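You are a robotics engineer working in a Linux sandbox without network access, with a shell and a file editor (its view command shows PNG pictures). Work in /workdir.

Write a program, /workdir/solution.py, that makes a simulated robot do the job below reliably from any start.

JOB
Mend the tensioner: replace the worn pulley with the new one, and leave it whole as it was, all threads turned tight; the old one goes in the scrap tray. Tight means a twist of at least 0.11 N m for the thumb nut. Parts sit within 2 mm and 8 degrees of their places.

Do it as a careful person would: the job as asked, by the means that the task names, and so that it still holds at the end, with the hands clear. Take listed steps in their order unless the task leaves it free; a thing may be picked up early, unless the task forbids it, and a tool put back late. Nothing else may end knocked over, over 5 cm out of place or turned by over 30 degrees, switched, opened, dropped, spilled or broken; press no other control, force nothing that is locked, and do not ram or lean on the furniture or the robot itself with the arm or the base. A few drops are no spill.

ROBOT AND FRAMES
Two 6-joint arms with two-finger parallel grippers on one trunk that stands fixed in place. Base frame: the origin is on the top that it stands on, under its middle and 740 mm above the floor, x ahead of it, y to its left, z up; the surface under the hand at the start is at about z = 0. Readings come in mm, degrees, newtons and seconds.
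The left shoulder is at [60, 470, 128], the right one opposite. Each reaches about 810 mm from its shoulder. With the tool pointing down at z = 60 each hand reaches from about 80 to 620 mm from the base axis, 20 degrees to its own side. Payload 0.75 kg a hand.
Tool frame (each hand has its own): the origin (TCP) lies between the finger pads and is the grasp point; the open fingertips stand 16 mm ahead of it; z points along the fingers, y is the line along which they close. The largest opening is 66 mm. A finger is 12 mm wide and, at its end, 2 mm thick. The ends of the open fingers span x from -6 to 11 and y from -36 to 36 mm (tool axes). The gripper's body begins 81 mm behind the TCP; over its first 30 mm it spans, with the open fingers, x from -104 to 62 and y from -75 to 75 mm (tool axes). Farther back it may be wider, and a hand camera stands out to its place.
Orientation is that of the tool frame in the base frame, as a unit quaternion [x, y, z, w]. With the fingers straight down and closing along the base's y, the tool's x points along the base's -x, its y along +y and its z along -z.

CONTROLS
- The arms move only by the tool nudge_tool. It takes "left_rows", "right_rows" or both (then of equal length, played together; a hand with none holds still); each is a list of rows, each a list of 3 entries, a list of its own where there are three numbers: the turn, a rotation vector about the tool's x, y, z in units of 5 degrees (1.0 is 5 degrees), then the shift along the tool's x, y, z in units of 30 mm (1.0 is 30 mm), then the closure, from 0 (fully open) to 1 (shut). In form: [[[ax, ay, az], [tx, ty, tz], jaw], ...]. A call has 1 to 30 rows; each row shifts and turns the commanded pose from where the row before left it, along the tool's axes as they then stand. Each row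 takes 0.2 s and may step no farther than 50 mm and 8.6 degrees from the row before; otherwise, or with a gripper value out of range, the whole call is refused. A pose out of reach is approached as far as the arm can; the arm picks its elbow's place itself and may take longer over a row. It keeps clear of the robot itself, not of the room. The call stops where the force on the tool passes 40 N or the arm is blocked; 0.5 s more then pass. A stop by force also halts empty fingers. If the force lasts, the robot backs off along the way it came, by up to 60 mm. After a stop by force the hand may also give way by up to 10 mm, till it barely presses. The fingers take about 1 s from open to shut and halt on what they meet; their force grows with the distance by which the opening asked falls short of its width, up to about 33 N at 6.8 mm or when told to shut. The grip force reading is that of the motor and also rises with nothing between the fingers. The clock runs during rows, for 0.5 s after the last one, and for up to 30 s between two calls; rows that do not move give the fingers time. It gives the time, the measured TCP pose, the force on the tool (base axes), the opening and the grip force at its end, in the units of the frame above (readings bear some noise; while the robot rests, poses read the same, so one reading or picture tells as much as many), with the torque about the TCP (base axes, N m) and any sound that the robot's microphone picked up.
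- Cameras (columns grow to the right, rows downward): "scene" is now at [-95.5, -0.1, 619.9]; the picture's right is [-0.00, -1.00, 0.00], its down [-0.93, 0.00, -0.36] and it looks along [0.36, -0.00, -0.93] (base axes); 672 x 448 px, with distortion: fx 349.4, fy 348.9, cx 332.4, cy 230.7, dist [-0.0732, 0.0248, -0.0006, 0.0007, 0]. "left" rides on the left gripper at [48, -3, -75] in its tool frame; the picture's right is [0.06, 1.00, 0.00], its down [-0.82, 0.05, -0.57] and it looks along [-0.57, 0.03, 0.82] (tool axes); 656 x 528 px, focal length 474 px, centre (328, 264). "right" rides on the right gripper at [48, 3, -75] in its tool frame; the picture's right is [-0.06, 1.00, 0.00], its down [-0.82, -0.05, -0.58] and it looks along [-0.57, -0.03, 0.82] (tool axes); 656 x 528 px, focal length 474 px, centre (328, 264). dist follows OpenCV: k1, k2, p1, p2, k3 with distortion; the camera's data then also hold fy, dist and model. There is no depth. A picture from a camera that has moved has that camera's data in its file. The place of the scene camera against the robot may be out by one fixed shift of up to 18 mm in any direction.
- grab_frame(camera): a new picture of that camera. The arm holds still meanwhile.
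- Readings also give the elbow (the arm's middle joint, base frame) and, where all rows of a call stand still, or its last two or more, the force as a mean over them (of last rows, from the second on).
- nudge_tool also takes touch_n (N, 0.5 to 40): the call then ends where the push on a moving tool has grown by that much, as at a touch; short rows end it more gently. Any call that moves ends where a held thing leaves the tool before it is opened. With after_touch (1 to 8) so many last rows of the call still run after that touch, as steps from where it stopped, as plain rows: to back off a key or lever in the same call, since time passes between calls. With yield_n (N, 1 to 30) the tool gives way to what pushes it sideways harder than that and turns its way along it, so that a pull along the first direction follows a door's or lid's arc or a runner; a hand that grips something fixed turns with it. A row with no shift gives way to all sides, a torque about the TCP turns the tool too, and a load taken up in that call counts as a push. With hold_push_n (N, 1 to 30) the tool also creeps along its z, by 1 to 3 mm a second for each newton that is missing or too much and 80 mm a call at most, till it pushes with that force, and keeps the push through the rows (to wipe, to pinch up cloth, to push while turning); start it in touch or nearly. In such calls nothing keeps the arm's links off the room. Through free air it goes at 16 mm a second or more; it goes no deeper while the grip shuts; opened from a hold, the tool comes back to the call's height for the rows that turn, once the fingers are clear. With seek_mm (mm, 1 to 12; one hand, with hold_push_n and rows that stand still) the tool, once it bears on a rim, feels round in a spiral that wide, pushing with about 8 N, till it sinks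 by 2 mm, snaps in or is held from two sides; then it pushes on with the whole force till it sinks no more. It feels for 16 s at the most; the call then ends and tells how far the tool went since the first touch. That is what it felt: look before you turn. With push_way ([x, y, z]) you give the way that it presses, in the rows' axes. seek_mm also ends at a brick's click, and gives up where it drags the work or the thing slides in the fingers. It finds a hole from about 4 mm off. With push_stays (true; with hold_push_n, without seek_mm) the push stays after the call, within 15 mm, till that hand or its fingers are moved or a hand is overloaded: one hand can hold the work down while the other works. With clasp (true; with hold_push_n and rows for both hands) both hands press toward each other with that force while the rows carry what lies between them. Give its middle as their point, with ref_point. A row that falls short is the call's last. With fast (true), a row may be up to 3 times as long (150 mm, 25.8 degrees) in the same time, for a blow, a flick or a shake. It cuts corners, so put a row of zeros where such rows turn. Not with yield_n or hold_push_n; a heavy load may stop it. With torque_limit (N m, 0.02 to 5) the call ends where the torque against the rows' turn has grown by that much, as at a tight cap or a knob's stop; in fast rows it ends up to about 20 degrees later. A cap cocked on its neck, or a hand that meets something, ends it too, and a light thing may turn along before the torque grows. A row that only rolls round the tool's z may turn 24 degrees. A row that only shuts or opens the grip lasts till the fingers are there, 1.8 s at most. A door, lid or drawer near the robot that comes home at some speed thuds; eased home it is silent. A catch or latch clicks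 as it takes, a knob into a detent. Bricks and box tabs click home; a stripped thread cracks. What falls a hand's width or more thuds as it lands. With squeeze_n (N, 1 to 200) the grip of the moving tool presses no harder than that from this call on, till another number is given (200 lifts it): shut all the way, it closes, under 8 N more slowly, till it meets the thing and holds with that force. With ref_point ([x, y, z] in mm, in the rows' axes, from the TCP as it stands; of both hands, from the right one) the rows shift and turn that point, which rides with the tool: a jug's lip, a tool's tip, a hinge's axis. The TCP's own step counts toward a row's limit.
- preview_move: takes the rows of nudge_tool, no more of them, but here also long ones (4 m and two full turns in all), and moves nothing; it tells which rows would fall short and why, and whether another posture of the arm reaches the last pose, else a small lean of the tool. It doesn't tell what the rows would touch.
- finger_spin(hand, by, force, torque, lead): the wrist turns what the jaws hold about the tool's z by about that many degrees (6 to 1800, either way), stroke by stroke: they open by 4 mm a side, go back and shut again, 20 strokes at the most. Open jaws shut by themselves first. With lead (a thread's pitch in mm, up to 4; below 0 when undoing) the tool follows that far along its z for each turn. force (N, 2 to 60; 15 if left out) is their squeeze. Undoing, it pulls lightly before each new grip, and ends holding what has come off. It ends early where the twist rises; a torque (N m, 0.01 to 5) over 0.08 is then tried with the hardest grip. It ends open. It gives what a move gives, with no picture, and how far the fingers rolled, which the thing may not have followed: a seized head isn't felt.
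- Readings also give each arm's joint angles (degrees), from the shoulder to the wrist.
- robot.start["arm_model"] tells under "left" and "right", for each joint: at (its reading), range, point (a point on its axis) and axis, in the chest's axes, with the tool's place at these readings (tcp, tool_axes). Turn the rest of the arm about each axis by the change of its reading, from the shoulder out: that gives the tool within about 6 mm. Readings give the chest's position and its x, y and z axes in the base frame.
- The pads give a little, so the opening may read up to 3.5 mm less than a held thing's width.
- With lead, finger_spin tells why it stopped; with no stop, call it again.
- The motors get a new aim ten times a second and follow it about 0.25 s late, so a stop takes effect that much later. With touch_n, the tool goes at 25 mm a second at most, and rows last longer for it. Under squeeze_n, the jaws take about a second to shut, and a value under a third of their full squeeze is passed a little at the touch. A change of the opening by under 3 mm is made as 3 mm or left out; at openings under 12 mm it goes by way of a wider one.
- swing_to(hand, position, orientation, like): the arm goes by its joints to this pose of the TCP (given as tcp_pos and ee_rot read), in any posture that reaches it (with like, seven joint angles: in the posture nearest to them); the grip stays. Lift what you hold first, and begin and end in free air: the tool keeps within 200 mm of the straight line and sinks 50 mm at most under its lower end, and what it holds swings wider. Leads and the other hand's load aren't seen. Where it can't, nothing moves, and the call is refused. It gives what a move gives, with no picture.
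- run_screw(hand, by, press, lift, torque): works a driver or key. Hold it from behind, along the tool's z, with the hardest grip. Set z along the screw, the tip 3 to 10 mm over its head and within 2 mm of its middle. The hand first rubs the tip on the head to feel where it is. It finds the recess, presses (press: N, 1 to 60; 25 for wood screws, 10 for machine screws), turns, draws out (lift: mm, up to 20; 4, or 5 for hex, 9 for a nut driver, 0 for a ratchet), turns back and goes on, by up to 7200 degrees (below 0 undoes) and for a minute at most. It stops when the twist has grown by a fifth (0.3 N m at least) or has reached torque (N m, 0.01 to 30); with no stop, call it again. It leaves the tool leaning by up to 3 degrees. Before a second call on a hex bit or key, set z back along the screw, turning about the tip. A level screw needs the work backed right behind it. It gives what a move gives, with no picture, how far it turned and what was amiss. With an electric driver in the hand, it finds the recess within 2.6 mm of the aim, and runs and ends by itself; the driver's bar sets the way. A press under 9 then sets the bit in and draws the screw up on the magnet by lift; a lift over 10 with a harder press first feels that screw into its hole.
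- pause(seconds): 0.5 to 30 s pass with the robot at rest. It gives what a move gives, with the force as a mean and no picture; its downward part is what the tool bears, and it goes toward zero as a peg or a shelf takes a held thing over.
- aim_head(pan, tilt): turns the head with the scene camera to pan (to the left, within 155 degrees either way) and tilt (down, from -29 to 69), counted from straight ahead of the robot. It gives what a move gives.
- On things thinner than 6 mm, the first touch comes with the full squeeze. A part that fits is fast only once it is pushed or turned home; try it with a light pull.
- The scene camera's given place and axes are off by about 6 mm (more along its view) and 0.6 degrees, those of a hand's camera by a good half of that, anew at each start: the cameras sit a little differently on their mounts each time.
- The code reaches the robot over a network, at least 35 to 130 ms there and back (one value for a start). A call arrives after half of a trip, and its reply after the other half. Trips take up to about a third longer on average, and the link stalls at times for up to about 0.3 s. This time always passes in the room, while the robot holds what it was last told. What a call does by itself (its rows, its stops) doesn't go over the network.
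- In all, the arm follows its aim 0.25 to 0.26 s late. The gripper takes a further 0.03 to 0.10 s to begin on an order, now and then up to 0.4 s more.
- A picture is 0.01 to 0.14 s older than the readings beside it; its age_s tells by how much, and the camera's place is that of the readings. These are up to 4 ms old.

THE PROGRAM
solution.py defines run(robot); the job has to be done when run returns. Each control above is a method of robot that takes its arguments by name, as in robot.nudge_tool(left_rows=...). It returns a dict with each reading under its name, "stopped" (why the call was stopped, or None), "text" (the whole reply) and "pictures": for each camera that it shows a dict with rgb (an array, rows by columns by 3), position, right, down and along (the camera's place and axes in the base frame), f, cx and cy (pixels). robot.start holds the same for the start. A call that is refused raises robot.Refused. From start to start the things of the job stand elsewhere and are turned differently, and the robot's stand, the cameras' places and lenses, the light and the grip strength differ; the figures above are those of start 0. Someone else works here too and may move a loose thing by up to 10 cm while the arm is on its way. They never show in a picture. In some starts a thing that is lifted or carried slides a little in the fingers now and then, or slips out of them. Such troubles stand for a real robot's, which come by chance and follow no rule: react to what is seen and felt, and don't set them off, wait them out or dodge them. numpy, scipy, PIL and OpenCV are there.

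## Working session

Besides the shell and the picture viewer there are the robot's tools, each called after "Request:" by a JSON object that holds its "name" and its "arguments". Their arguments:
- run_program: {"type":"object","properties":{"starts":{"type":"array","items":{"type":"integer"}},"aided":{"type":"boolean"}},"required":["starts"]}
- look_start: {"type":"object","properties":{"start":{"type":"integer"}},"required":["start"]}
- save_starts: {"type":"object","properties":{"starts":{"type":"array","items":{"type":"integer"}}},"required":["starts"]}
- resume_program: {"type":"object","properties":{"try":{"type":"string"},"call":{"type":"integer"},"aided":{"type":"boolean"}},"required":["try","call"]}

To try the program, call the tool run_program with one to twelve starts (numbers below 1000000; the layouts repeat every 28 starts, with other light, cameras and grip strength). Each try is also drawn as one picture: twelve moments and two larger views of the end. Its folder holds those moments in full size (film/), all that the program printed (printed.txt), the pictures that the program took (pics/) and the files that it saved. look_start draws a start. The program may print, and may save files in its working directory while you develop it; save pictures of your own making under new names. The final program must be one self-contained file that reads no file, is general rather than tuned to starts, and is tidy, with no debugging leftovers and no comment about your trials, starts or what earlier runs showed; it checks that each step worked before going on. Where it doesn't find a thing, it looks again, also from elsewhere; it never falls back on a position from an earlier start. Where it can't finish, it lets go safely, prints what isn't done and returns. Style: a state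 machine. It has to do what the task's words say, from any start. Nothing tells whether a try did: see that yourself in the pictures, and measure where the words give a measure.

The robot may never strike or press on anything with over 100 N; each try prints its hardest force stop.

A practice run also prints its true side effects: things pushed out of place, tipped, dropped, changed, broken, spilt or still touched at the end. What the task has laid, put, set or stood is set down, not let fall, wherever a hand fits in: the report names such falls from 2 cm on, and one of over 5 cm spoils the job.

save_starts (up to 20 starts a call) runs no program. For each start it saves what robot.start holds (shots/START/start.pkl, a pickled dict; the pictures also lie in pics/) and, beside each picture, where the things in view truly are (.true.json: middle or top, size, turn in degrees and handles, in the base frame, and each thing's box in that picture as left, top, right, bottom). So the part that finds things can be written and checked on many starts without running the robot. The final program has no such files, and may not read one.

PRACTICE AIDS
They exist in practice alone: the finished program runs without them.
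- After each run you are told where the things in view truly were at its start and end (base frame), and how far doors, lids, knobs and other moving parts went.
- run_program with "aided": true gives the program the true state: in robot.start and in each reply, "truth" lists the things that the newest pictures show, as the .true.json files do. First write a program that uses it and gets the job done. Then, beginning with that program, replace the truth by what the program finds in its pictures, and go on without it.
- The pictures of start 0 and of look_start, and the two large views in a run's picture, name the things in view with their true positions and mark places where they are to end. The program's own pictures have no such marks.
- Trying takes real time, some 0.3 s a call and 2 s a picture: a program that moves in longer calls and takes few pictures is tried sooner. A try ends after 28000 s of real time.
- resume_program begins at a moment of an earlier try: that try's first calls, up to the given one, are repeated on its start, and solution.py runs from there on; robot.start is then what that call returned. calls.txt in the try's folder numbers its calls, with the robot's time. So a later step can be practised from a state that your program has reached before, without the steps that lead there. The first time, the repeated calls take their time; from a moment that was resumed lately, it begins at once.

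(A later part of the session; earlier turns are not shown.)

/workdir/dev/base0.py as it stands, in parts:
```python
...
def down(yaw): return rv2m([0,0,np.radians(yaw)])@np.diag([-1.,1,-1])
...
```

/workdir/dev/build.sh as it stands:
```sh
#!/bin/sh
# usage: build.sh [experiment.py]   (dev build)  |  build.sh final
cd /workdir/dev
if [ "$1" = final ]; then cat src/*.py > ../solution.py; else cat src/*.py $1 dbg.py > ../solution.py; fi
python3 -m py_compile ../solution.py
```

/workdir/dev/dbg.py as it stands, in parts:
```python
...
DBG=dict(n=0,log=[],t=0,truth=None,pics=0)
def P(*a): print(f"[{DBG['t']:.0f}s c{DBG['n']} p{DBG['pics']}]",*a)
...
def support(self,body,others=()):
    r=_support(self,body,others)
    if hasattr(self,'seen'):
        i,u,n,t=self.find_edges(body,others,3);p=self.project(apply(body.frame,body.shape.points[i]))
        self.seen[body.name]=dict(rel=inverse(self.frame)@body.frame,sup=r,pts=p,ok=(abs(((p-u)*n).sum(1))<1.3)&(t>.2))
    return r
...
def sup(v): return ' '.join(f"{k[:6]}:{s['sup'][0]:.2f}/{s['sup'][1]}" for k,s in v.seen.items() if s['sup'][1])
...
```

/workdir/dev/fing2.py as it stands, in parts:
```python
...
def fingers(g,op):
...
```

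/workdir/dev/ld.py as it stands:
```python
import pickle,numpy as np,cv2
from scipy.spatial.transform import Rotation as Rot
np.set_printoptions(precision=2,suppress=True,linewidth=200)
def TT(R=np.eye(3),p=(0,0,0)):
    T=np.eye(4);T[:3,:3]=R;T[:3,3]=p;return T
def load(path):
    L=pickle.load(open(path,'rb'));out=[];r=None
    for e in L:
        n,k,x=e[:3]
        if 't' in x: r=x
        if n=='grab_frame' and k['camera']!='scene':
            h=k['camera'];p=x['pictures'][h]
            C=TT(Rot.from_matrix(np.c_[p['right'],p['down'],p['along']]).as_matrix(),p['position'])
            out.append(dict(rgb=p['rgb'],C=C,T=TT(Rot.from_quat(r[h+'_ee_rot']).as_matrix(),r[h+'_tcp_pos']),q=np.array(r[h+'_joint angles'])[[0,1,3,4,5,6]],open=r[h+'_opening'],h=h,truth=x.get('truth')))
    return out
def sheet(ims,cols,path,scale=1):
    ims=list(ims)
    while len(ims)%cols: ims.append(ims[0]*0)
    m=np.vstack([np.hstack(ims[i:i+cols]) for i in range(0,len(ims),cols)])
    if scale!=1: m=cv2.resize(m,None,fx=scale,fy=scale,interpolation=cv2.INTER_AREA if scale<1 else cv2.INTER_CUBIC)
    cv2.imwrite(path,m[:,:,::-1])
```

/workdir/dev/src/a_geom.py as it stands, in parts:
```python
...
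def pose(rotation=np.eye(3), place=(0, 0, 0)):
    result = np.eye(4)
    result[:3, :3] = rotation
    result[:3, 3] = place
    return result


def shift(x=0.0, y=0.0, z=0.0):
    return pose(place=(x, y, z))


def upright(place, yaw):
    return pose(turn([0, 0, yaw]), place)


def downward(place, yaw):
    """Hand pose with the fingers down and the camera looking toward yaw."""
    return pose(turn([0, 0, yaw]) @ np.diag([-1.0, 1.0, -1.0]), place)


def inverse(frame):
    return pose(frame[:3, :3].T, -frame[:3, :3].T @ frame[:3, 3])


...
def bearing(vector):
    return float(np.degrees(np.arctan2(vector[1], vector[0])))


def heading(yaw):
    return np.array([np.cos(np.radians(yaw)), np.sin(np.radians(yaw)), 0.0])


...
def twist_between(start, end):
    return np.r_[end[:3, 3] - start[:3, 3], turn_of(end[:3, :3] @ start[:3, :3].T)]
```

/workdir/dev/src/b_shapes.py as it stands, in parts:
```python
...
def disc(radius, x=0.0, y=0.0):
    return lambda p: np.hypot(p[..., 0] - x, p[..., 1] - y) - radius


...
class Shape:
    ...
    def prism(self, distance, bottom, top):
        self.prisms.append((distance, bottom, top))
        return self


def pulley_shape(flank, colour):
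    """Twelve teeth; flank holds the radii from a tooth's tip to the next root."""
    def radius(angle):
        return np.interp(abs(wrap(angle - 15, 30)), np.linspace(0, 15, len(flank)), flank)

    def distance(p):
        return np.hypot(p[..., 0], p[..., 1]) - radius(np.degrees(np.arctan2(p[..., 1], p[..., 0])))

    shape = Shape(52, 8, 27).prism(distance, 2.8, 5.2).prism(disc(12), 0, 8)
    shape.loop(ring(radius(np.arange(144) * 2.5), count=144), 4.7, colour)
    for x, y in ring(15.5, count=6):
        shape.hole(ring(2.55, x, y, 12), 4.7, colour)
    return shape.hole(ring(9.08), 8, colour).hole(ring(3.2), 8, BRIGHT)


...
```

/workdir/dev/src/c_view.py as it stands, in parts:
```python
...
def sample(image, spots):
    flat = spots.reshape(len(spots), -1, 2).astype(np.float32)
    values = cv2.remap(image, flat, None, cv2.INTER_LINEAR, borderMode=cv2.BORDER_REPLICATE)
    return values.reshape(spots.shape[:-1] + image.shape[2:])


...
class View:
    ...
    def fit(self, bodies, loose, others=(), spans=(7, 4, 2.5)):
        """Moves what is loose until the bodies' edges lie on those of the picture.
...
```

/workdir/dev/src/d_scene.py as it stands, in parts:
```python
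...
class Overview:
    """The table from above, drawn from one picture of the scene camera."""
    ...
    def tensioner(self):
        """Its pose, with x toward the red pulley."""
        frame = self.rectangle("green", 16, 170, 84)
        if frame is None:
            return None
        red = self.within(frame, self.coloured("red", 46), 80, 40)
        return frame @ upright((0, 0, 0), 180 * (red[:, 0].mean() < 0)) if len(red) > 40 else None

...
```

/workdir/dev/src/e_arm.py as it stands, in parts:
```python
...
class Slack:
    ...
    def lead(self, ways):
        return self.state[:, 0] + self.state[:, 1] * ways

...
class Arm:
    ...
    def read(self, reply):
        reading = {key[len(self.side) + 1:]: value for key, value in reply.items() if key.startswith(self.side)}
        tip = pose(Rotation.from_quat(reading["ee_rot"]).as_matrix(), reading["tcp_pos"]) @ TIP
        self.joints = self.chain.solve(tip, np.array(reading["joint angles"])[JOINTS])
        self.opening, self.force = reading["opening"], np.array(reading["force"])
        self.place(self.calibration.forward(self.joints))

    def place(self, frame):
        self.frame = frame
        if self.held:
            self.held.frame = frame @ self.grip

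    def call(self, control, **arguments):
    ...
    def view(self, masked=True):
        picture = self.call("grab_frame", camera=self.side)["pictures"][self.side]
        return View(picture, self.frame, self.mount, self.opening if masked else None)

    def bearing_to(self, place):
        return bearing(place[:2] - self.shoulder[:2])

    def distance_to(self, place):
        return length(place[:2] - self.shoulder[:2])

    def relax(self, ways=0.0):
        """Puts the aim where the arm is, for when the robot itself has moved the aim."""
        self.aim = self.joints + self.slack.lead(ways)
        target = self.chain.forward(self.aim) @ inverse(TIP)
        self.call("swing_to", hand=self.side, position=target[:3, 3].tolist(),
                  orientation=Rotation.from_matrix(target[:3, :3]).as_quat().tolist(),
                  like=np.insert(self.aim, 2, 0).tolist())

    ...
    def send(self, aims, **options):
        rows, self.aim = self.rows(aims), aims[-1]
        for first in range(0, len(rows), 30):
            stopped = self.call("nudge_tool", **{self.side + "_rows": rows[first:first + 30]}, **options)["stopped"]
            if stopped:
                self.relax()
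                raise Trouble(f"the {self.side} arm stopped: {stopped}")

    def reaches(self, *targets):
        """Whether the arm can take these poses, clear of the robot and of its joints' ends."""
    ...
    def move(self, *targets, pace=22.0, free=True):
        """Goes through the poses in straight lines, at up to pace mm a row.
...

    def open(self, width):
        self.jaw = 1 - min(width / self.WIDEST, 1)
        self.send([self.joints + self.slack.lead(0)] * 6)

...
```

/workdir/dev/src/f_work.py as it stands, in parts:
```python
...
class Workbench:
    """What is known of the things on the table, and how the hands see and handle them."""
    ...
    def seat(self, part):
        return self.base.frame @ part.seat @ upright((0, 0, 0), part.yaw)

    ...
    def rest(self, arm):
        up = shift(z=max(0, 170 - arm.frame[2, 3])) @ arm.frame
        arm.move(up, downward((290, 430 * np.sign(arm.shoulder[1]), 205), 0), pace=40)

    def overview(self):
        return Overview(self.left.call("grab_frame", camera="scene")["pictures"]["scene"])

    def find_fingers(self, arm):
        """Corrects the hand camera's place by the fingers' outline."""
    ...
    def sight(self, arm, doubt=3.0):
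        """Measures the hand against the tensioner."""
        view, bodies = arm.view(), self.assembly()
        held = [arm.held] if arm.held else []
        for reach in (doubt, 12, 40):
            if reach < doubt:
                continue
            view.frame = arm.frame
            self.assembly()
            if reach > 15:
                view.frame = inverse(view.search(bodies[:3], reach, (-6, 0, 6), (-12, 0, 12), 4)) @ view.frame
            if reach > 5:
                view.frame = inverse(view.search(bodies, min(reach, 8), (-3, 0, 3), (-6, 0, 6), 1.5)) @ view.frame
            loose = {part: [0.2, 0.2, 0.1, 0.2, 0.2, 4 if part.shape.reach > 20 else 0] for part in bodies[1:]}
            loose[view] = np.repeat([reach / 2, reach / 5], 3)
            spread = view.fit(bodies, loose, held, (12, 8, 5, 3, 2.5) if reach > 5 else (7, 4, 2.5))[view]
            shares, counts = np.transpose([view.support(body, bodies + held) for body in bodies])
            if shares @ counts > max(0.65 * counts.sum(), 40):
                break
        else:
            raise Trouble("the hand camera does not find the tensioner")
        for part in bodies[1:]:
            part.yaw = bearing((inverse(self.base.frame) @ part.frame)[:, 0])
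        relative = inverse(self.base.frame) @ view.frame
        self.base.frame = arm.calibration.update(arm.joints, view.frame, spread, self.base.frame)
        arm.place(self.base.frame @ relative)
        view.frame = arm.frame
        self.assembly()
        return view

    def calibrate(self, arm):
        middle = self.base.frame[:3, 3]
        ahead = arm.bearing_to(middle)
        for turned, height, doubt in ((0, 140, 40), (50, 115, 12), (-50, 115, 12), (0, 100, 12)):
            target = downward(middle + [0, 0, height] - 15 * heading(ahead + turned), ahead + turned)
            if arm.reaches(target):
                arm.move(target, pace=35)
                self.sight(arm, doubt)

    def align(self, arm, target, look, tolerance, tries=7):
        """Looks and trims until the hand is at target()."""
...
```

View /tmp/a.png

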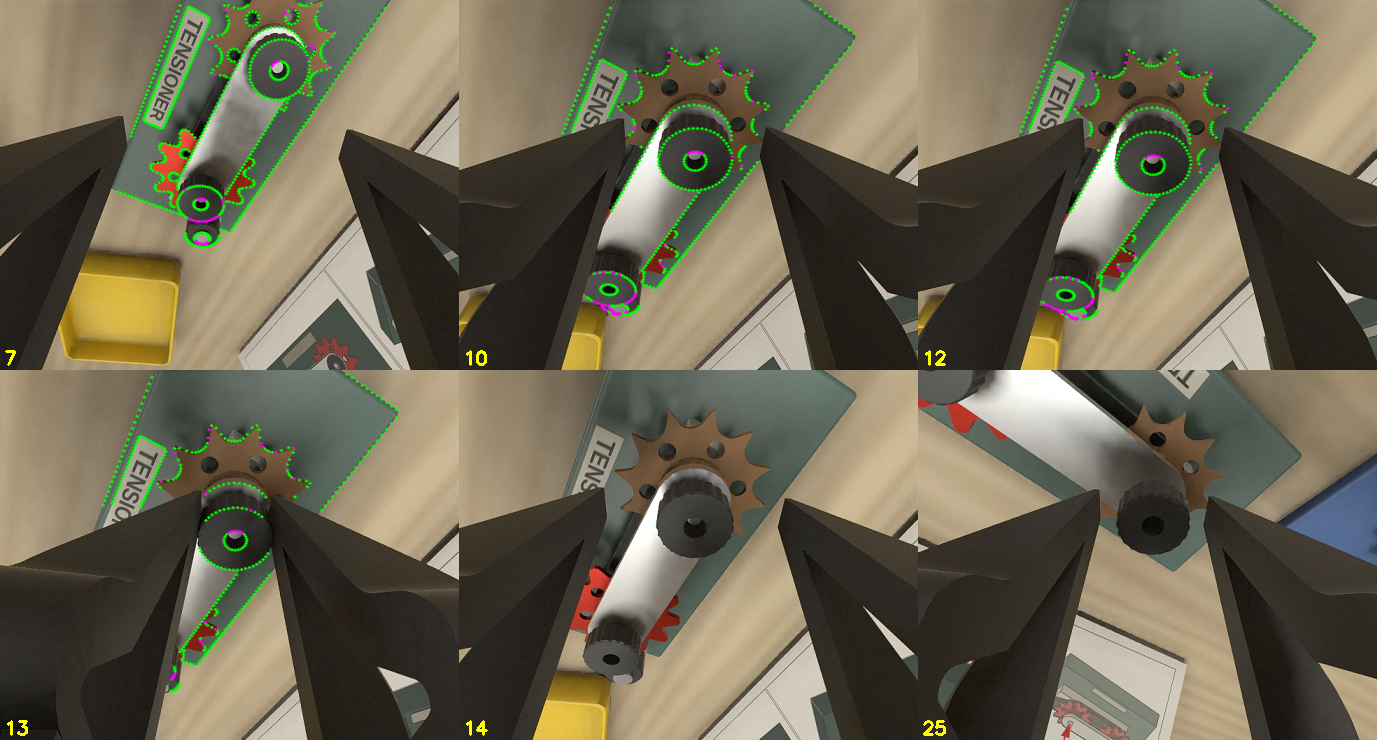

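```bash
cd /workdir/dev
python3 - <<'E'
s=open('src/b_shapes.py').read()
s=s.replace('prism(distance, 2.8, 5.2)','prism(distance, 2.8, 4.8)')
open('src/b_shapes.py','w').write(s)
s=open('src/e_arm.py').read()
a=s.index('    def open(self')
s=s[:a]+'''    def touch_down(self, depth):
        """Lowers the hand by its soft shoulder alone; tells whether it came to rest within depth."""
        start, height, ways = self.joints, self.frame[2, 3], np.eye(6)[1]
        for step in np.arange(0.5, 9, 0.5):
            self.send([start + step * ways + self.slack.lead(ways)] * 2)
            if start[1] + step - self.joints[1] > 0.65:
                return True
            if self.frame[2, 3] < height - depth:
                break
        return False

    def set_jaws(self, width, force=200):
        """Opens or shuts the jaws, with no joint pushing either way."""
        self.send([self.joints + self.slack.lead(0)])
        self.widen(width)
        self.call("nudge_tool", **{self.side + "_rows": [[[0, 0, 0], [0, 0, 0], self.jaw]] * 3}, squeeze_n=force)

    def widen(self, width):
        """Sets the opening that the jaws take on during the next move."""
        self.jaw = 1 - min(width / self.WIDEST, 1)

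    def spin(self, angle, step=22.0, **options):
        """Rolls the wrist alone, clockwise as seen from the hand; returns why it stopped, if it did."""
        count = int(np.ceil(abs(angle) / step))
        rows = [[[0, 0, part / 5], [0, 0, 0], self.jaw] for part in [angle / count] * count + [0]]
        self.aim = self.aim + np.eye(6)[5] * angle * np.sign(self.chain.axes[5] @ self.chain.tip[:3, 2])
        stopped = self.call("nudge_tool", **{self.side + "_rows": rows}, **options)["stopped"]
        return stopped


'''
s=s.replace('''self.opening, self.force = reading["opening"], np.array(reading["force"])''','''self.opening, self.force = reading["opening"], np.array(reading["force"])
        self.torque = -float(tip[:3, 2] @ reading["moment"])''')
open('src/e_arm.py','w').write(s)
s=open('src/f_work.py').read()
s=s.replace('''        held = [arm.held] if arm.held else []
''','''        held = [arm.held] if arm.held else []
        if held:
            self.measure_grip(arm, view)
''')
s=s.rstrip()+'''

    def measure_grip(self, arm, view):
        """Measures how the held part lies between the fingers."""
        part = arm.held
        view.frame, part.frame = np.eye(4), arm.grip
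        view.fit([part], {part: [2, 1, 1, 1.5, 4, 2 if part.shape.reach > 20 else 0]})
        view.support(part)
        view.frame, arm.grip = arm.frame, part.frame
        arm.place(arm.frame)

    def travel(self, arm, target):
        """Goes up, across and down."""
        above = [shift(z=max(0, 90 - frame[2, 3])) @ frame for frame in (arm.frame, target)]
        arm.move(*above, target, pace=30)

    def free_spot(self, arm, part):
        grid = self.scene.grid
        away = grid - arm.shoulder[:2]
        reach = np.linalg.norm(away, axis=2)
        ends = [grid + side * max(part.shape.reach - 12, 0) * away / reach[..., None] for side in (-1, 0, 1)]
        clearance = self.scene.clearance()
        for other in self.parts:
            if not other.mounted and other is not part and other.frame is not None:
                clearance = np.minimum(clearance, disc(other.shape.reach, *other.frame[:2, 3])(grid))
        room = np.min([sample(clearance, ((end - Overview.CORNER) / Overview.CELL)[..., ::-1]) for end in ends], 0)
        cost = disc(0, *self.seat(part)[:2, 3])(grid) + 12 * np.maximum(50 - room, 0)
        cost[(room < 32) | (reach < 230) | (reach > 520) | (disc(165)(grid) < 0)] = np.inf
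        return np.r_[grid.reshape(-1, 2)[cost.argmin()], 0]


'''
open('src/f_work.py','w').write(s)
E
cat > x2.py <<'E'
def run(robot):
    w=Workbench(robot)
    for a in w.arms:
        a.relax();w.rest(a);w.find_fingers(a)
    robot.aim_head(pan=0,tilt=68)
    o=w.scene=w.overview();w.base.frame=o.tensioner()
    def look():
        f=a.frame;v=w.sight(a);P('sight',twist_between(f,a.frame),sup(v));return v
    def tr(*n): P([(t['name'],t['centre'],t['yaw'],t['tilt']) for t in DBG['truth'] if t['name'] in n+('tensioner arm',)])
    def park(part):
        part.mounted=False;a.held=part;a.grip=inverse(a.frame)@part.frame
        a.move(shift(z=76-part.frame[2,3])@a.frame,pace=6,free=False);P('lifted',a.frame[:3,3],a.force,a.opening);look();P('grip',twist_between(downward((0,0,0),0),inverse(a.grip)));tr(tn)
        p=w.free_spot(a,part);T=downward(p+[0,0,a.grip[2,3]+4],a.bearing_to(p));P('spot',p,a.reaches(T))
        w.travel(a,shift(z=10)@T);a.move(T,pace=6);P('touch',a.touch_down(15),a.frame[:3,3],a.force);a.view();tr(tn)
        a.held=None;a.set_jaws(part.shape.width+16);a.view();a.move(shift(z=30)@a.frame,pace=12);a.view();tr(tn)
    for a,nut in ((w.right,w.nuts[1]),(w.left,w.nuts[0])):
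        tn='thumb nut'
        w.calibrate(a);yaw=a.bearing_to(nut.frame[:3,3])-150
        tg=lambda z:(lambda:downward(w.seat(nut)[:3,3]+[0,0,z],yaw))
        a.widen(38)
        a.move(tg(24)());w.align(a,tg(24),look,[1.5,1.5,4,2,2,5])
        a.move(tg(4)(),pace=8)
        for i in range(9):
            w.align(a,tg(3.5),look,[.9,.9,1.5,1,1,8])
            a.set_jaws(0,15 if i else 25);o0=a.opening;a.spin(-300);P('stroke',o0,a.opening,a.force,a.torque,twist_between(tg(0)(),a.frame)[:3])
            nut.seat[2,3]=min(nut.seat[2,3]+300/360,63)
            if i==8: break
            a.set_jaws(34);a.spin(300);tr(tn)
        nut.frame=w.seat(nut);park(nut)
        if a is w.right: w.rest(a)
    for part,tn,z in ((w.plate,'cage side plate',1),(w.cover,'bearing cover',1.3),(w.worn,'worn pulley',1)):
        yaw=bearing(w.base.frame[:,0])
        tg=lambda z:(lambda:downward(w.seat(part)[:3,3]+[0,0,z],yaw)@shift(x=-3.5))
        a.widen(66)
        for dy in (70,-70): w.travel(a,tg(45)()@upright((0,0,0),dy));look()
        a.widen(part.shape.width+16)
        w.travel(a,tg(22)());w.align(a,tg(22),look,[1.5,1.5,4,2,2,3])
        a.move(tg(z+1)(),pace=8);w.align(a,tg(z),look,[.9,.9,.8,1,1,1.5])
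        if part is w.cover:
            P('touch',a.touch_down(8),a.frame[:3,3],a.force);look();P(a.frame[:3,3]);a.move(tg(z)(),pace=4);w.align(a,tg(z),look,[.9,.9,.8,1,1,1.5])
        a.set_jaws(0,15);P('shut',a.opening,a.force);park(part)
    a.widen(66)
    for dy in (70,-70,0): w.travel(a,tg(45)()@upright((0,0,0),dy));look()
    w.rest(a);w.overview()
E
./build.sh x2.py
```

```text
(no output)
```

Request:
{"name": "run_program", "arguments": {"starts": [0,3], "aided": true}}

```text
start 0: the program ran to its end; ended at 8 s after 8 calls; force stops 0; side effects: none; picture: runs/013_start0/film.png
truly, at the start (base frame, mm): tensioner arm middle [174.0, 110.0, 33.0], turned -97.0 degrees; pulley middle [138.0, 294.0, 21.0], turned -103.0 degrees; pulley middle [170.0, 76.0, 45.0], turned -97.0 degrees; cage side plate middle [174.0, 110.0, 55.0], turned -97.0 degrees; thumb nut middle [178.0, 144.0, 64.0], turned -97.0 degrees; thumb nut middle [170.0, 76.0, 64.0], turned -97.0 degrees; worn pulley middle [178.0, 144.0, 45.0], turned -97.0 degrees; scrap tray top [150.0, -110.0, 4.0], turned -79.0 degrees; orange t-shirt middle [303.0, -500.0, 30.0], its own corners (two of the hem, then the upper outer ends) [[226.0, -479.0, 2.0], [292.0, -529.0, 5.0], [291.0, -586.0, 1.0], [248.0, -411.0, 1.0]], the middle of its top edge [402.0, -525.0, 9.0], 18% lying open; spare part board middle [138.0, 294.0, 12.0], turned -103.0 degrees
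truly, at the end (base frame, mm): tensioner arm middle [174.0, 110.0, 33.0], turned -97.0 degrees; pulley middle [138.0, 294.0, 21.0], turned -103.0 degrees; pulley middle [170.0, 76.0, 45.0], turned -97.0 degrees; cage side plate middle [174.0, 110.0, 55.0], turned -97.0 degrees; thumb nut middle [178.0, 144.0, 64.0], turned -97.0 degrees; thumb nut middle [170.0, 76.0, 64.0], turned -97.0 degrees; worn pulley middle [178.0, 144.0, 45.0], turned -97.0 degrees; scrap tray top [150.0, -110.0, 4.0], turned -79.0 degrees; orange t-shirt middle [303.0, -500.0, 30.0], its own corners (two of the hem, then the upper outer ends) [[226.0, -479.0, 2.0], [292.0, -529.0, 5.0], [291.0, -586.0, 1.0], [248.0, -411.0, 1.0]], the middle of its top edge [402.0, -525.0, 9.0], 18% lying open; spare part board middle [138.0, 294.0, 12.0], turned -103.0 degrees; scrap tray middle [150.0, -110.0, 13.0], turned -79.0 degrees; tensioner leaflet middle [390.0, 45.0, 133.0], turned -93.0 degrees
Traceback (most recent call last):
  File "solution.py", line 997, in run
    try: _run(robot)
         ~~~~^^^^^^^
  File "solution.py", line 930, in run
    w.calibrate(a);yaw=a.bearing_to(nut.frame[:3,3])-150
                                    ~~~~~~~~~^^^^^^
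TypeError: 'NoneType' object is not subscriptable

start 3: the program ran to its end; ended at 12 s after 9 calls; force stops 0; side effects: none; picture: runs/013_start3/film.png
truly, at the start (base frame, mm): tensioner arm middle [184.0, 30.0, 33.0], turned -69.0 degrees; pulley middle [74.0, 211.0, 21.0], turned -97.0 degrees; pulley middle [196.0, -1.0, 45.0], turned -69.0 degrees; cage side plate middle [184.0, 30.0, 55.0], turned -69.0 degrees; thumb nut middle [172.0, 62.0, 64.0], turned -69.0 degrees; thumb nut middle [196.0, -1.0, 64.0], turned -69.0 degrees; worn pulley middle [172.0, 62.0, 45.0], turned -69.0 degrees; scrap tray top [145.0, -211.0, 4.0], turned -120.0 degrees; tensioner leaflet middle [397.0, 36.0, 133.0], turned -86.0 degrees; scrap tray middle [145.0, -211.0, 13.0], turned -120.0 degrees; spare part board middle [74.0, 211.0, 12.0], turned -97.0 degrees
truly, at the end (base frame, mm): tensioner arm middle [184.0, 30.0, 33.0], turned -69.0 degrees; pulley middle [74.0, 211.0, 21.0], turned -97.0 degrees; pulley middle [196.0, -1.0, 45.0], turned -69.0 degrees; cage side plate middle [184.0, 30.0, 55.0], turned -69.0 degrees; thumb nut middle [172.0, 62.0, 64.0], turned -69.0 degrees; thumb nut middle [196.0, -1.0, 64.0], turned -69.0 degrees; worn pulley middle [172.0, 62.0, 45.0], turned -69.0 degrees; scrap tray top [145.0, -211.0, 4.0], turned -120.0 degrees; orange t-shirt middle [304.0, -550.0, 30.0], its own corners (two of the hem, then the upper outer ends) [[226.0, -529.0, 2.0], [292.0, -579.0, 5.0], [291.0, -636.0, 1.0], [248.0, -461.0, 1.0]], the middle of its top edge [402.0, -575.0, 9.0], 18% lying open; scrap tray middle [145.0, -211.0, 13.0], turned -120.0 degrees; spare part board middle [74.0, 211.0, 12.0], turned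 -97.0 degrees; tensioner leaflet middle [397.0, 36.0, 133.0], turned -86.0 degrees
Traceback (most recent call last):
  File "solution.py", line 997, in run
    try: _run(robot)
         ~~~~^^^^^^^
  File "solution.py", line 930, in run
    w.calibrate(a);yaw=a.bearing_to(nut.frame[:3,3])-150
    ~~~~~~~~~~~^^^
  File "solution.py", line 871, in calibrate
    arm.move(target, pace=35)
    ~~~~~~~~^^^^^^^^^^^^^^^^^
  File "solution.py", line 728, in move
    self.send(aims + aims[-1:])
    ~~~~~~~~~^^^^^^^^^^^^^^^^^^
  File "solution.py", line 680, in send
    rows, self.aim = self.rows(aims), aims[-1]
                     ~~~~~~~~~^^^^^^
  File "solution.py", line 675, in rows
    rows.append([(turn_of(step[:3, :3]) / 5).tolist(), (step[:3, 3] / 30).tolist(), self.jaw])
                  ~~~~~~~^^^^^^^^^^^^^^
  File "solution.py", line 21, in turn_of
    return Rotation.from_matrix(matrix).as_rotvec(degrees=True)
           ~~~~~~~~~~~~~~~~~~~~^^^^^^^^
  File "scipy/spatial/transform/_rotation.pyx", line 1143, in scipy.spatial.transform._rotation.Rotation.from_matrix
ValueError: Non-positive determinant (left-handed or null coordinate frame) in rotation matrix 0: [[ 8.17e+26 -6.48e+24  2.29e+25]
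 [-9.52e+24  8.26e+26  1.67e+25]
 [ 2.29e+25  1.68e+25  9.90e+23]].
```

```bash
cd /workdir; grep -v -E 'sight|trim' runs/013_start0/printed.txt | cut -c1-230 | sed -E "s/'tensioner arm'/T/; s/'thumb nut'/N/g; s/\.0([],])/\1/g" | sed -n '1,24p;42,80p'
```

```text
Traceback (most recent call last):
  File "solution.py", line 997, in run
    try: _run(robot)
         ~~~~^^^^^^^
  File "solution.py", line 930, in run
    w.calibrate(a);yaw=a.bearing_to(nut.frame[:3,3])-150
                                    ~~~~~~~~~^^^^^^
TypeError: 'NoneType' object is not subscriptable
```

```bash
cd /workdir/dev; python3 - <<'E'
s=open('src/a_geom.py').read()
s=s.replace("    return pose(frame[:3, :3].T, -frame[:3, :3].T @ frame[:3, 3])","    return np.linalg.inv(frame)")
open('src/a_geom.py','w').write(s)
s=open('src/f_work.py').read()
s=s.replace('''        ahead = arm.bearing_to(middle)
''','''        ahead = arm.bearing_to(middle)
        middle = middle - max(0, arm.distance_to(middle) - 535) * heading(ahead)
''')
open('src/f_work.py','w').write(s)
E
./build.sh x2.py
```

```text
(no output)
```

Request:
{"name": "run_program", "arguments": {"starts": [3], "aided": true}}

```text
start 3: the program ran to its end; ended at 517 s after 364 calls; force stops 0; side effects: none; picture: runs/014_start3/film.png
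truly, at the start (base frame, mm): tensioner arm middle [184.0, 30.0, 33.0], turned -69.0 degrees; pulley middle [74.0, 211.0, 21.0], turned -97.0 degrees; pulley middle [196.0, -1.0, 45.0], turned -69.0 degrees; cage side plate middle [184.0, 30.0, 55.0], turned -69.0 degrees; thumb nut middle [172.0, 62.0, 64.0], turned -69.0 degrees; thumb nut middle [196.0, -1.0, 64.0], turned -69.0 degrees; worn pulley middle [172.0, 62.0, 45.0], turned -69.0 degrees; scrap tray top [145.0, -211.0, 4.0], turned -120.0 degrees; tensioner leaflet middle [397.0, 36.0, 133.0], turned -86.0 degrees; scrap tray middle [145.0, -211.0, 13.0], turned -120.0 degrees; spare part board middle [74.0, 211.0, 12.0], turned -97.0 degrees
truly, at the end (base frame, mm): tensioner arm middle [184.0, 30.0, 33.0], turned -69.0 degrees; pulley middle [74.0, 211.0, 21.0], turned -97.0 degrees; pulley middle [196.0, -1.0, 45.0], turned -69.0 degrees; bearing cover middle [247.0, 137.0, 2.0], turned -63.0 degrees; bearing cover middle [196.0, -1.0, 51.0], turned -69.0 degrees; cage side plate middle [221.0, 218.0, 2.0], turned -60.0 degrees; thumb nut middle [177.0, 175.0, 7.0], turned -69.0 degrees; thumb nut middle [238.0, -100.0, 7.0], turned -92.0 degrees; worn pulley middle [263.0, 309.0, 4.0], turned -41.0 degrees; scrap tray top [145.0, -211.0, 4.0], turned -120.0 degrees; orange t-shirt middle [304.0, -550.0, 30.0], its own corners (two of the hem, then the upper outer ends) [[226.0, -529.0, 2.0], [292.0, -579.0, 5.0], [291.0, -636.0, 1.0], [248.0, -461.0, 1.0]], the middle of its top edge [402.0, -575.0, 9.0], 18% lying open; scrap tray middle [145.0, -211.0, 13.0], turned -120.0 degrees; spare part board middle [74.0, 211.0, 12.0], turned -97.0 degrees; tensioner leaflet middle [400.0, 33.0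, 133.0], turned -86.0 degrees
ver', [173.0, 60.0, 80.0], -69.0, 0), ('bearing cover', [196.0, -1.0, 51.0], -69.0, 0)]
[436s c311 p91] spot [236. 128.   0.] True
[444s c316 p91] touch True [236.   128.87   1.51] [-2.9  6.2  9.7]
[444s c317 p92] [('tensioner arm', [184.0, 30.0, 33.0], -69.0, 0), ('bearing cover', [248.0, 136.0, 2.0], -63.0, 0)]
[448s c322 p94] [('tensioner arm', [184.0, 30.0, 33.0], -69.0, 0), ('bearing cover', [247.0, 137.0, 2.0], -63.0, 0)]
[454s c324 p95] sight [ 0.2  -0.21  0.17 -0.02 -0.01 -0.13] tensio:1.00/156 good p:1.00/133 worn p:0.94/287
[462s c327 p96] sight [-0.12 -0.01 -0.19 -0.04 -0.02  0.05] tensio:1.00/161 good p:1.00/131 worn p:0.92/287
[467s c329 p97] sight [-0.06  0.25 -0.07  0.02 -0.05 -0.06] tensio:0.94/294 good p:0.88/217 worn p:0.89/287 other :0.65/77
[469s c331 p98] sight [ 0.06  0.09 -0.02 -0.06  0.1  -0.06] tensio:0.91/259 good p:0.84/219 worn p:0.79/285 other :0.48/77
[469s c331 p98]   trim [-0.59 -0.35 -1.32  0.14  0.05 -0.05]
[470s c333 p99] sight [ 0.07  0.11  0.15 -0.03 -0.02 -0.02] tensio:0.92/268 good p:0.84/218 worn p:0.77/285 other :0.51/77
[470s c333 p99]   trim [ 0.11  0.43 -1.25  0.34 -0.13 -0.33]
[471s c335 p100] sight [ 0.03  0.12  0.11  0.01 -0.07 -0.03] tensio:0.92/263 good p:0.84/218 worn p:0.79/285 other :0.49/77
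[471s c335 p100]   trim [-0.31  0.61 -1.24  0.37  0.02 -0.16]
[473s c337 p101] sight [ 0.06 -0.    0.03 -0.12 -0.05 -0.05] tensio:0.91/259 good p:0.82/217 worn p:0.77/285 other :0.45/77
[475s c339 p101] shut 53.6 [ 0.9 -0.8  1.4]
[478s c340 p101] lifted [159.57  55.84  74.76] [ 0.5 -0.7 -4.1] 53.6
[478s c341 p102] sight [-0.3   0.02 -0.08 -0.08  0.01  0.01] worn p:0.82/282 tensio:0.93/242 good p:0.88/198 other :0.73/77
[478s c341 p102] grip [ 3.43 -0.01  1.78 -0.25  0.67  0.38]
[478s c341 p102] [('tensioner arm', [184.0, 30.0, 33.0], -69.0, 0), ('worn pulley', [172.0, 62.0, 77.0], -69.0, 0)]
[478s c342 p102] spot [254. 302.   0.] True
[489s c348 p102] touch True [251.26 303.49   0.39] [-5.5  5.2 14.5]
[489s c349 p103] [('tensioner arm', [184.0, 30.0, 33.0], -69.0, 0), ('worn pulley', [263.0, 309.0, 4.0], -41.0, 0)]
[493s c354 p105] [('tensioner arm', [184.0, 30.0, 33.0], -69.0, 0), ('worn pulley', [263.0, 309.0, 4.0], -41.0, 0)]
[499s c356 p106] sight [ 0.25 -0.32 -0.38 -0.02  0.25 -0.06] tensio:0.99/173 good p:1.00/119
[507s c359 p107] sight [-0.16 -0.05 -0.03 -0.08 -0.   -0.05] tensio:1.00/166 good p:1.00/130
[512s c361 p108] sight [-0.07 -0.11  0.2  -0.09 -0.07  0.05] tensio:0.96/302 good p:0.90/218 other :0.62/77
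```

```bash
cd /workdir; grep -v -E 'sight|trim' runs/014_start3/printed.txt | cut -c1-230 | sed -E "s/'tensioner arm'/T/; s/'thumb nut'/N/g; s/\.0([],])/\1/g" | sed -n '1,24p;41,80p'
```

```text
[49s c33 p12] stroke 20.4 20.2 [-0.1  0.8  3. ] -0.06021661422290747 [1.28 0.85 4.43]
[55s c36 p12] [(T, [184, 30, 33], -69, 0), (N, [172, 62, 64], -69, 0), (N, [196, -1, 65], -138, 0)]
[63s c42 p14] stroke 20.6 20.4 [1.7 5.8 6.3] -0.07529672404808557 [1.07 0.73 6.02]
[69s c45 p14] [(T, [184, 30, 33], -69, 0), (N, [172, 62, 64], -69, 0), (N, [196, -1, 65], 151, 0)]
[78s c53 p17] stroke 20.8 20.4 [2.2 6.8 4.3] -0.06650979435747455 [1.32 1.22 5.09]
[83s c56 p17] [(T, [184, 30, 33], -69, 0), (N, [172, 62, 64], -69, 0), (N, [196, -1, 66], 80, 0)]
[93s c64 p20] stroke 20.8 20.4 [-0.4  1.4  0.2] -0.022645521212939217 [ 0.16 -0.07  4.23]
[98s c67 p20] [(T, [184, 30, 33], -69, 0), (N, [172, 62, 64], -69, 0), (N, [196, -1, 67], 12, 0)]
[104s c71 p21] stroke 21.2 21.2 [ 0.2 -1.8  2.9] -0.062734973090086 [-0.28 -0.63  4.92]
[110s c74 p21] [(T, [184, 30, 33], -69, 0), (N, [172, 62, 64], -69, 0), (N, [196, -1, 68], -50, 0)]
[118s c80 p23] stroke 21.0 20.8 [-1.1 -1.2  3.6] -0.06110309015578224 [-0.27 -0.45  4.43]
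[124s c83 p23] [(T, [184, 30, 33], -69, 0), (N, [172, 62, 64], -69, 0), (N, [196, -1, 69], -110, 0)]
[130s c87 p24] stroke 20.4 20.4 [-0.5 -2.4  3.4] -0.03120691070009668 [-0.3  -0.58  4.73]
[136s c90 p24] [(T, [184, 30, 33], -69, 0), (N, [172, 62, 64], -69, 0), (N, [196, -1, 69], -172, 0)]
[142s c94 p25] stroke 21.0 20.8 [-1.6 -4.5 -0.6] 0.005620150197114976 [ 0.36 -0.4   4.64]
[148s c97 p25] [(T, [184, 30, 33], -69, 0), (N, [172, 62, 64], -69, 0), (N, [197, -2, 70], 126, 0)]
[158s c107 p29] stroke 21.2 21.2 [-1.4 -0.4  0.1] -0.02917358412839982 [ 0.38 -0.07  3.32]
[160s c108 p29] lifted [183.65  -2.45  80.01] [-0.3 -1.1 -5.3] 21.2
[160s c109 p30] grip [ -0.06   0.41   2.89   0.39   0.26 -66.79]
[160s c109 p30] [(T, [184, 30, 33], -69, 0), (N, [172, 62, 64], -69, 0), (N, [197, 1, 84], 67, 0)]
[160s c110 p30] spot [ 224. -104.    0.] True
[175s c117 p30] touch True [ 222.09 -104.85    0.12] [-1.3 -2.4 10.1]
[175s c118 p31] [(T, [184, 30, 33], -69, 0), (N, [172, 62, 64], -69, 0), (N, [237, -101, 7], -92, 0)]
[179s c123 p33] [(T, [184, 30, 33], -69, 0), (N, [172, 62, 64], -69, 0), (N, [238, -100, 7], -92, 0)]
[335s c230 p62] stroke 20.4 20.4 [0.2 2.2 0.1] -0.004316391302390492 [0.4  0.09 5.07]
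[336s c231 p62] lifted [157.81  59.27  80.29] [ 0.7 -0.3 -4.4] 20.4
[336s c232 p63] grip [  0.15  -0.02   4.91   0.14  -0.02 141.53]
[336s c232 p63] [(T, [184, 30, 33], -69, 0), (N, [171, 62, 82], 75, 1), (N, [238, -100, 7], -92, 0)]
[336s c233 p63] spot [164. 172.   0.] True
[351s c240 p63] touch True [162.89 171.96   4.06] [-2.8  4.4 13.9]
[351s c241 p64] [(T, [184, 30, 33], -69, 0), (N, [177, 175, 7], -69, 0), (N, [238, -100, 7], -92, 0)]
[355s c246 p66] [(T, [184, 30, 33], -69, 0), (N, [177, 175, 7], -69, 0), (N, [238, -100, 7], -92, 0)]
[378s c259 p71] shut 23.2 [ 1.  -2.7 -0.2]
[381s c260 p71] lifted [171.57  23.46  73.  ] [-0.2  0.2 -4.6] 23.2
[381s c261 p72] grip [ 4.46 -0.06  1.84 -0.09  0.03 -0.03]
[381s c261 p72] [(T, [184, 30, 33], -69, 0), ('cage side plate', [184, 31, 73], -68, 1)]
[381s c262 p72] spot [210. 212.   0.] True
[390s c267 p72] touch True [208.99 211.17  -0.03] [-2.9  4.3 14.3]
[390s c268 p73] [(T, [184, 30, 33], -69, 0), ('cage side plate', [221, 218, 2], -60, 0)]
[394s c273 p75] [(T, [184, 30, 33], -69, 0), ('cage side plate', [221, 218, 2], -60, 0)]
[421s c291 p82] touch True [158.8   55.46  46.26] [-2.4  5.3  9. ]
[421s c292 p83] [158.99  55.54  46.23]
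[434s c308 p90] shut 19.0 [ 0.8 -2.8  0.8]
[436s c309 p90] lifted [160.52  53.17  79.57] [-0.7  0.8 -4. ] 19.0
[436s c310 p91] grip [ 5.15 -0.13  2.13 -0.11 -1.73  0.02]
[436s c310 p91] [(T, [184, 30, 33], -69, 0), ('bearing cover', [173, 60, 80], -69, 0), ('bearing cover', [196, -1, 51], -69, 0)]
[436s c311 p91] spot [236. 128.   0.] True
[444s c316 p91] touch True [236.   128.87   1.51] [-2.9  6.2  9.7]
[444s c317 p92] [(T, [184, 30, 33], -69, 0), ('bearing cover', [248, 136, 2], -63, 0)]
[448s c322 p94] [(T, [184, 30, 33], -69, 0), ('bearing cover', [247, 137, 2], -63, 0)]
[475s c339 p101] shut 53.6 [ 0.9 -0.8  1.4]
[478s c340 p101] lifted [159.57  55.84  74.76] [ 0.5 -0.7 -4.1] 53.6
[478s c341 p102] grip [ 3.43 -0.01  1.78 -0.25  0.67  0.38]
[478s c341 p102] [(T, [184, 30, 33], -69, 0), ('worn pulley', [172, 62, 77], -69, 0)]
[478s c342 p102] spot [254. 302.   0.] True
[489s c348 p102] touch True [251.26 303.49   0.39] [-5.5  5.2 14.5]
[489s c349 p103] [(T, [184, 30, 33], -69, 0), ('worn pulley', [263, 309, 4], -41, 0)]
[493s c354 p105] [(T, [184, 30, 33], -69, 0), ('worn pulley', [263, 309, 4], -41, 0)]
```

```bash
cd /workdir; python3 - <<'E'
import pickle
D=pickle.load(open('runs/014_start3/dbg.pkl','rb'));last=None
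for e in D['log']:
    for t in e['x'].get('truth') or []:
        if 'leaflet' in t['name']:
            if (t['centre'],t['yaw'],t['tilt'])!=last: last=(t['centre'],t['yaw'],t['tilt']);print(e['n'],e['c'],e['frame'][:3,3].round(),last,'prev seen',globals().get('pn'))
            pn=e['n']
E
python3 dev/show.py 014 30,31,33,63,66,67,72,73,75,76,91,94 4 .6
```

```text
1 swing_to [326. 140. 205.] ([397.0, 36.0, 133.0], -86.0, 0) prev seen None
344 nudge_tool [253. 303.   5.] ([398.0, 35.0, 133.0], -86.0, 0) prev seen 343
346 nudge_tool [251. 303.   1.] ([399.0, 34.0, 133.0], -86.0, 0) prev seen 345
347 nudge_tool [251. 303.   0.] ([400.0, 33.0, 133.0], -86.0, 0) prev seen 346
```

View /tmp/a.png

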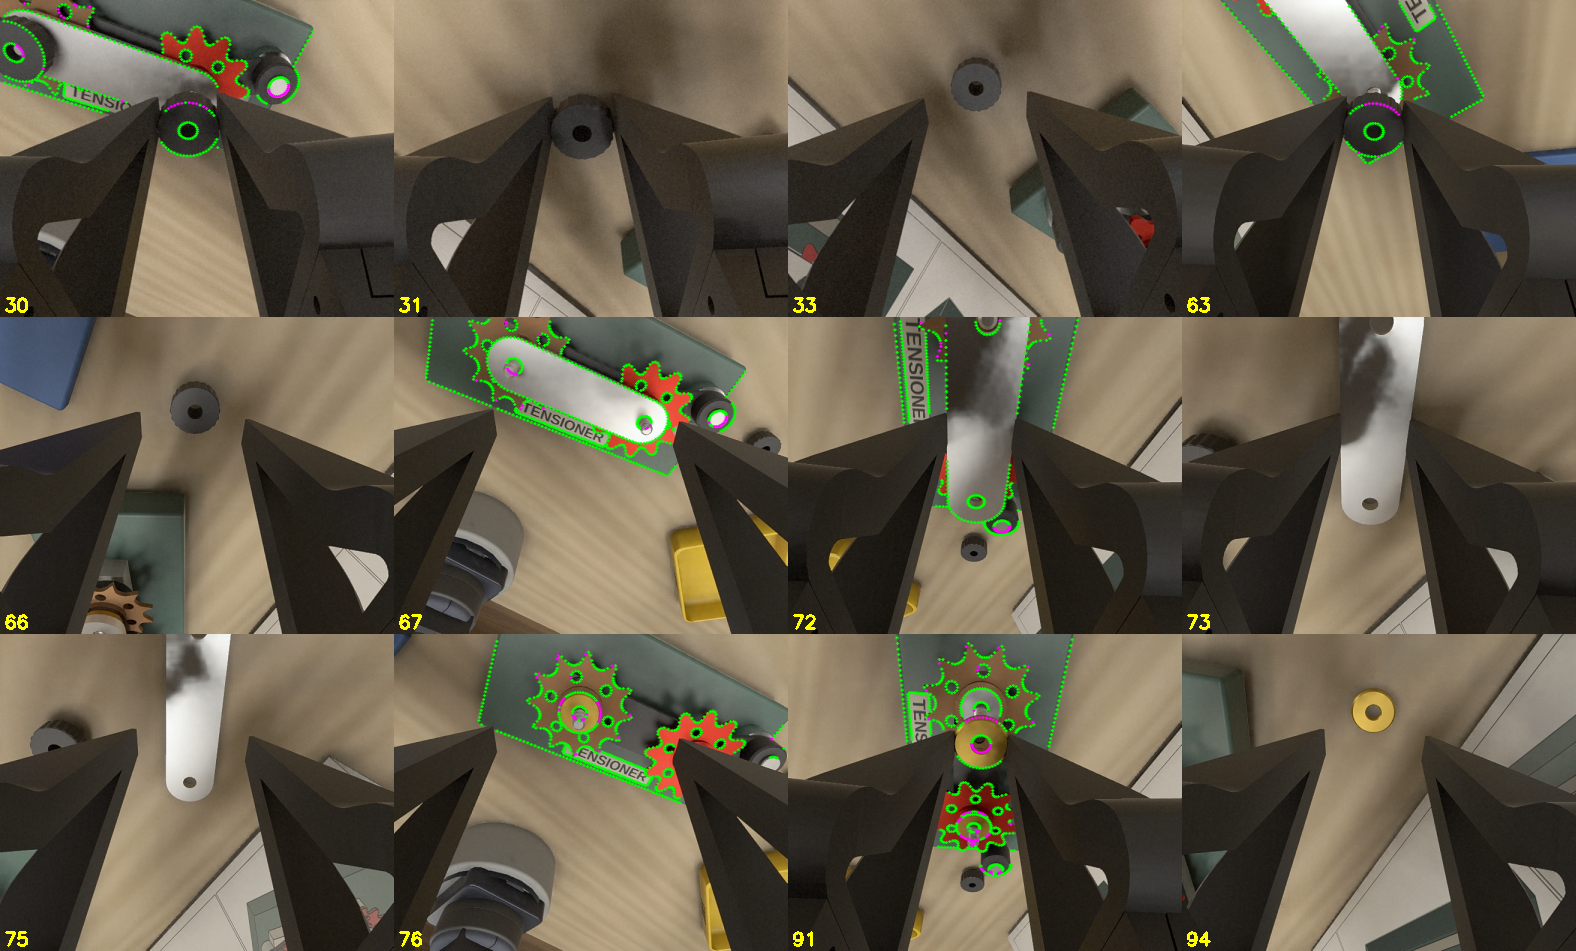

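```bash
cd /workdir; python3 - <<'E'
import pickle,numpy as np,cv2
p=pickle.load(open('shots/0/start.pkl','rb'))['pictures']['scene']
A=np.c_[p['right'],p['down'],p['along']];K=np.array([[p['f'],0,p['cx']],[0,p['fy'],p['cy']],[0,0,1]])
def ray(u): return A@np.r_[cv2.undistortPoints(np.array([[u]],float),K,np.array(p['dist'])).ravel(),1]
c=np.array(p['position']);g=lambda r:c-r*c[2]/r[2]
L,R=g(ray((199,163))),g(ray((409,174)));print(L,R,np.linalg.norm(L-R));u=(L-R)/np.linalg.norm(L-R)
for B,t in ((L,(165,0)),(R,(437,0))):
    r=ray(t);X=c+r*((B-c)@u)/(r@u);d=X-B;print(d,np.degrees(np.arctan2(np.hypot(*d[:2]),d[2])))
E
ls runs/014_start3/film; python3 - <<'E'
import cv2,glob,numpy as np
f=sorted(glob.glob('/workdir/runs/014_start3/film/*'));im=[cv2.imread(x) for x in f];print([i.shape for i in im][:3])
cv2.imwrite('/tmp/a.png',np.vstack([np.hstack([im[2],im[5]]),np.hstack([im[9],im[10]])]))
E
```

```text
[297.58563497 278.31973884   0.        ] [ 269.83635591 -156.81911863    0.        ] 436.0227606057499
[148.43198358  -9.46566932 251.79270461] 30.57026973524108
[176.27789214 -11.24143325 248.57470958] 35.397414209893626
00_0s.png
01_17s.png
02_55s.png
03_80s.png
04_105s.png
05_132s.png
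06_179s.png
07_227s.png
08_284s.png
09_353s.png
10_461s.png
11_517s.png
[(400, 640, 3), (400, 640, 3), (400, 640, 3)]
```

View /tmp/a.png

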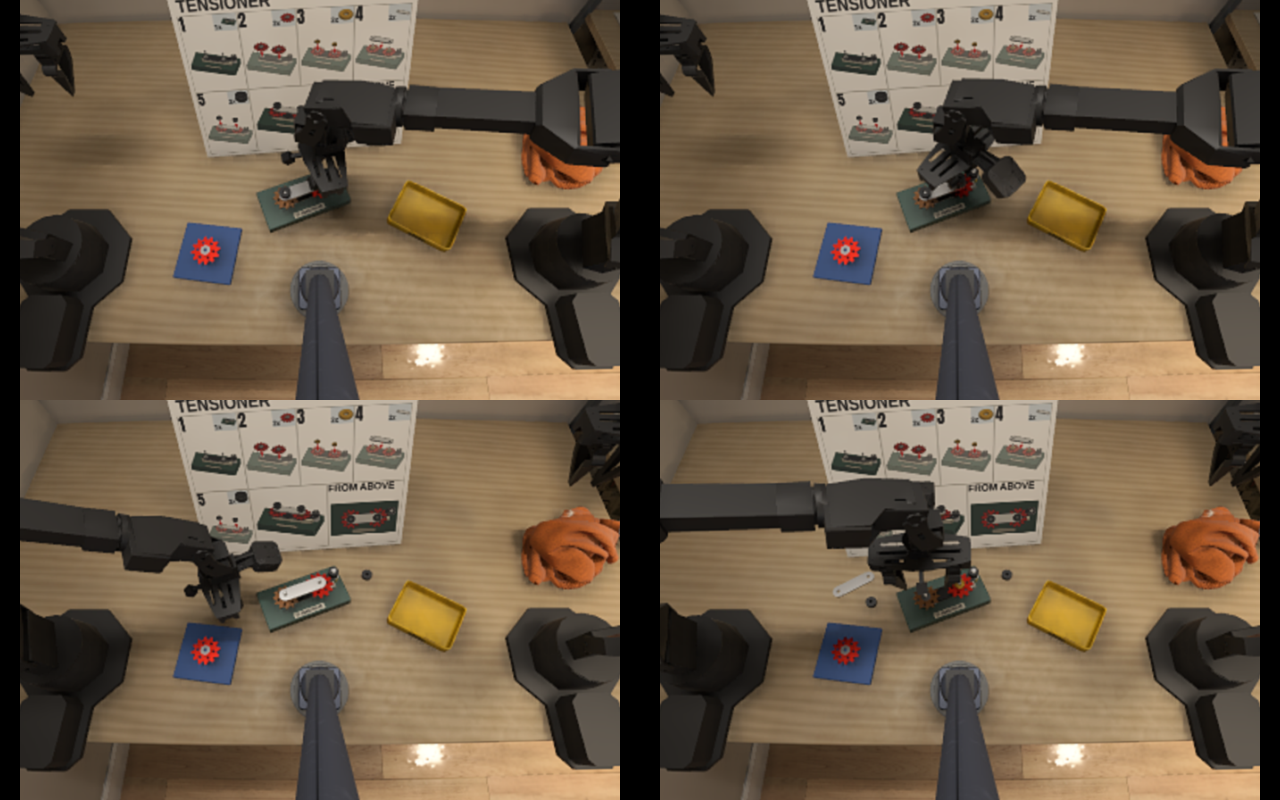

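```bash
cd /workdir; python3 dev/show.py 014 63,64,80,91,92,94,102,108 4 1.9 240,440,70,290 raw
```

```text
(no output)
```

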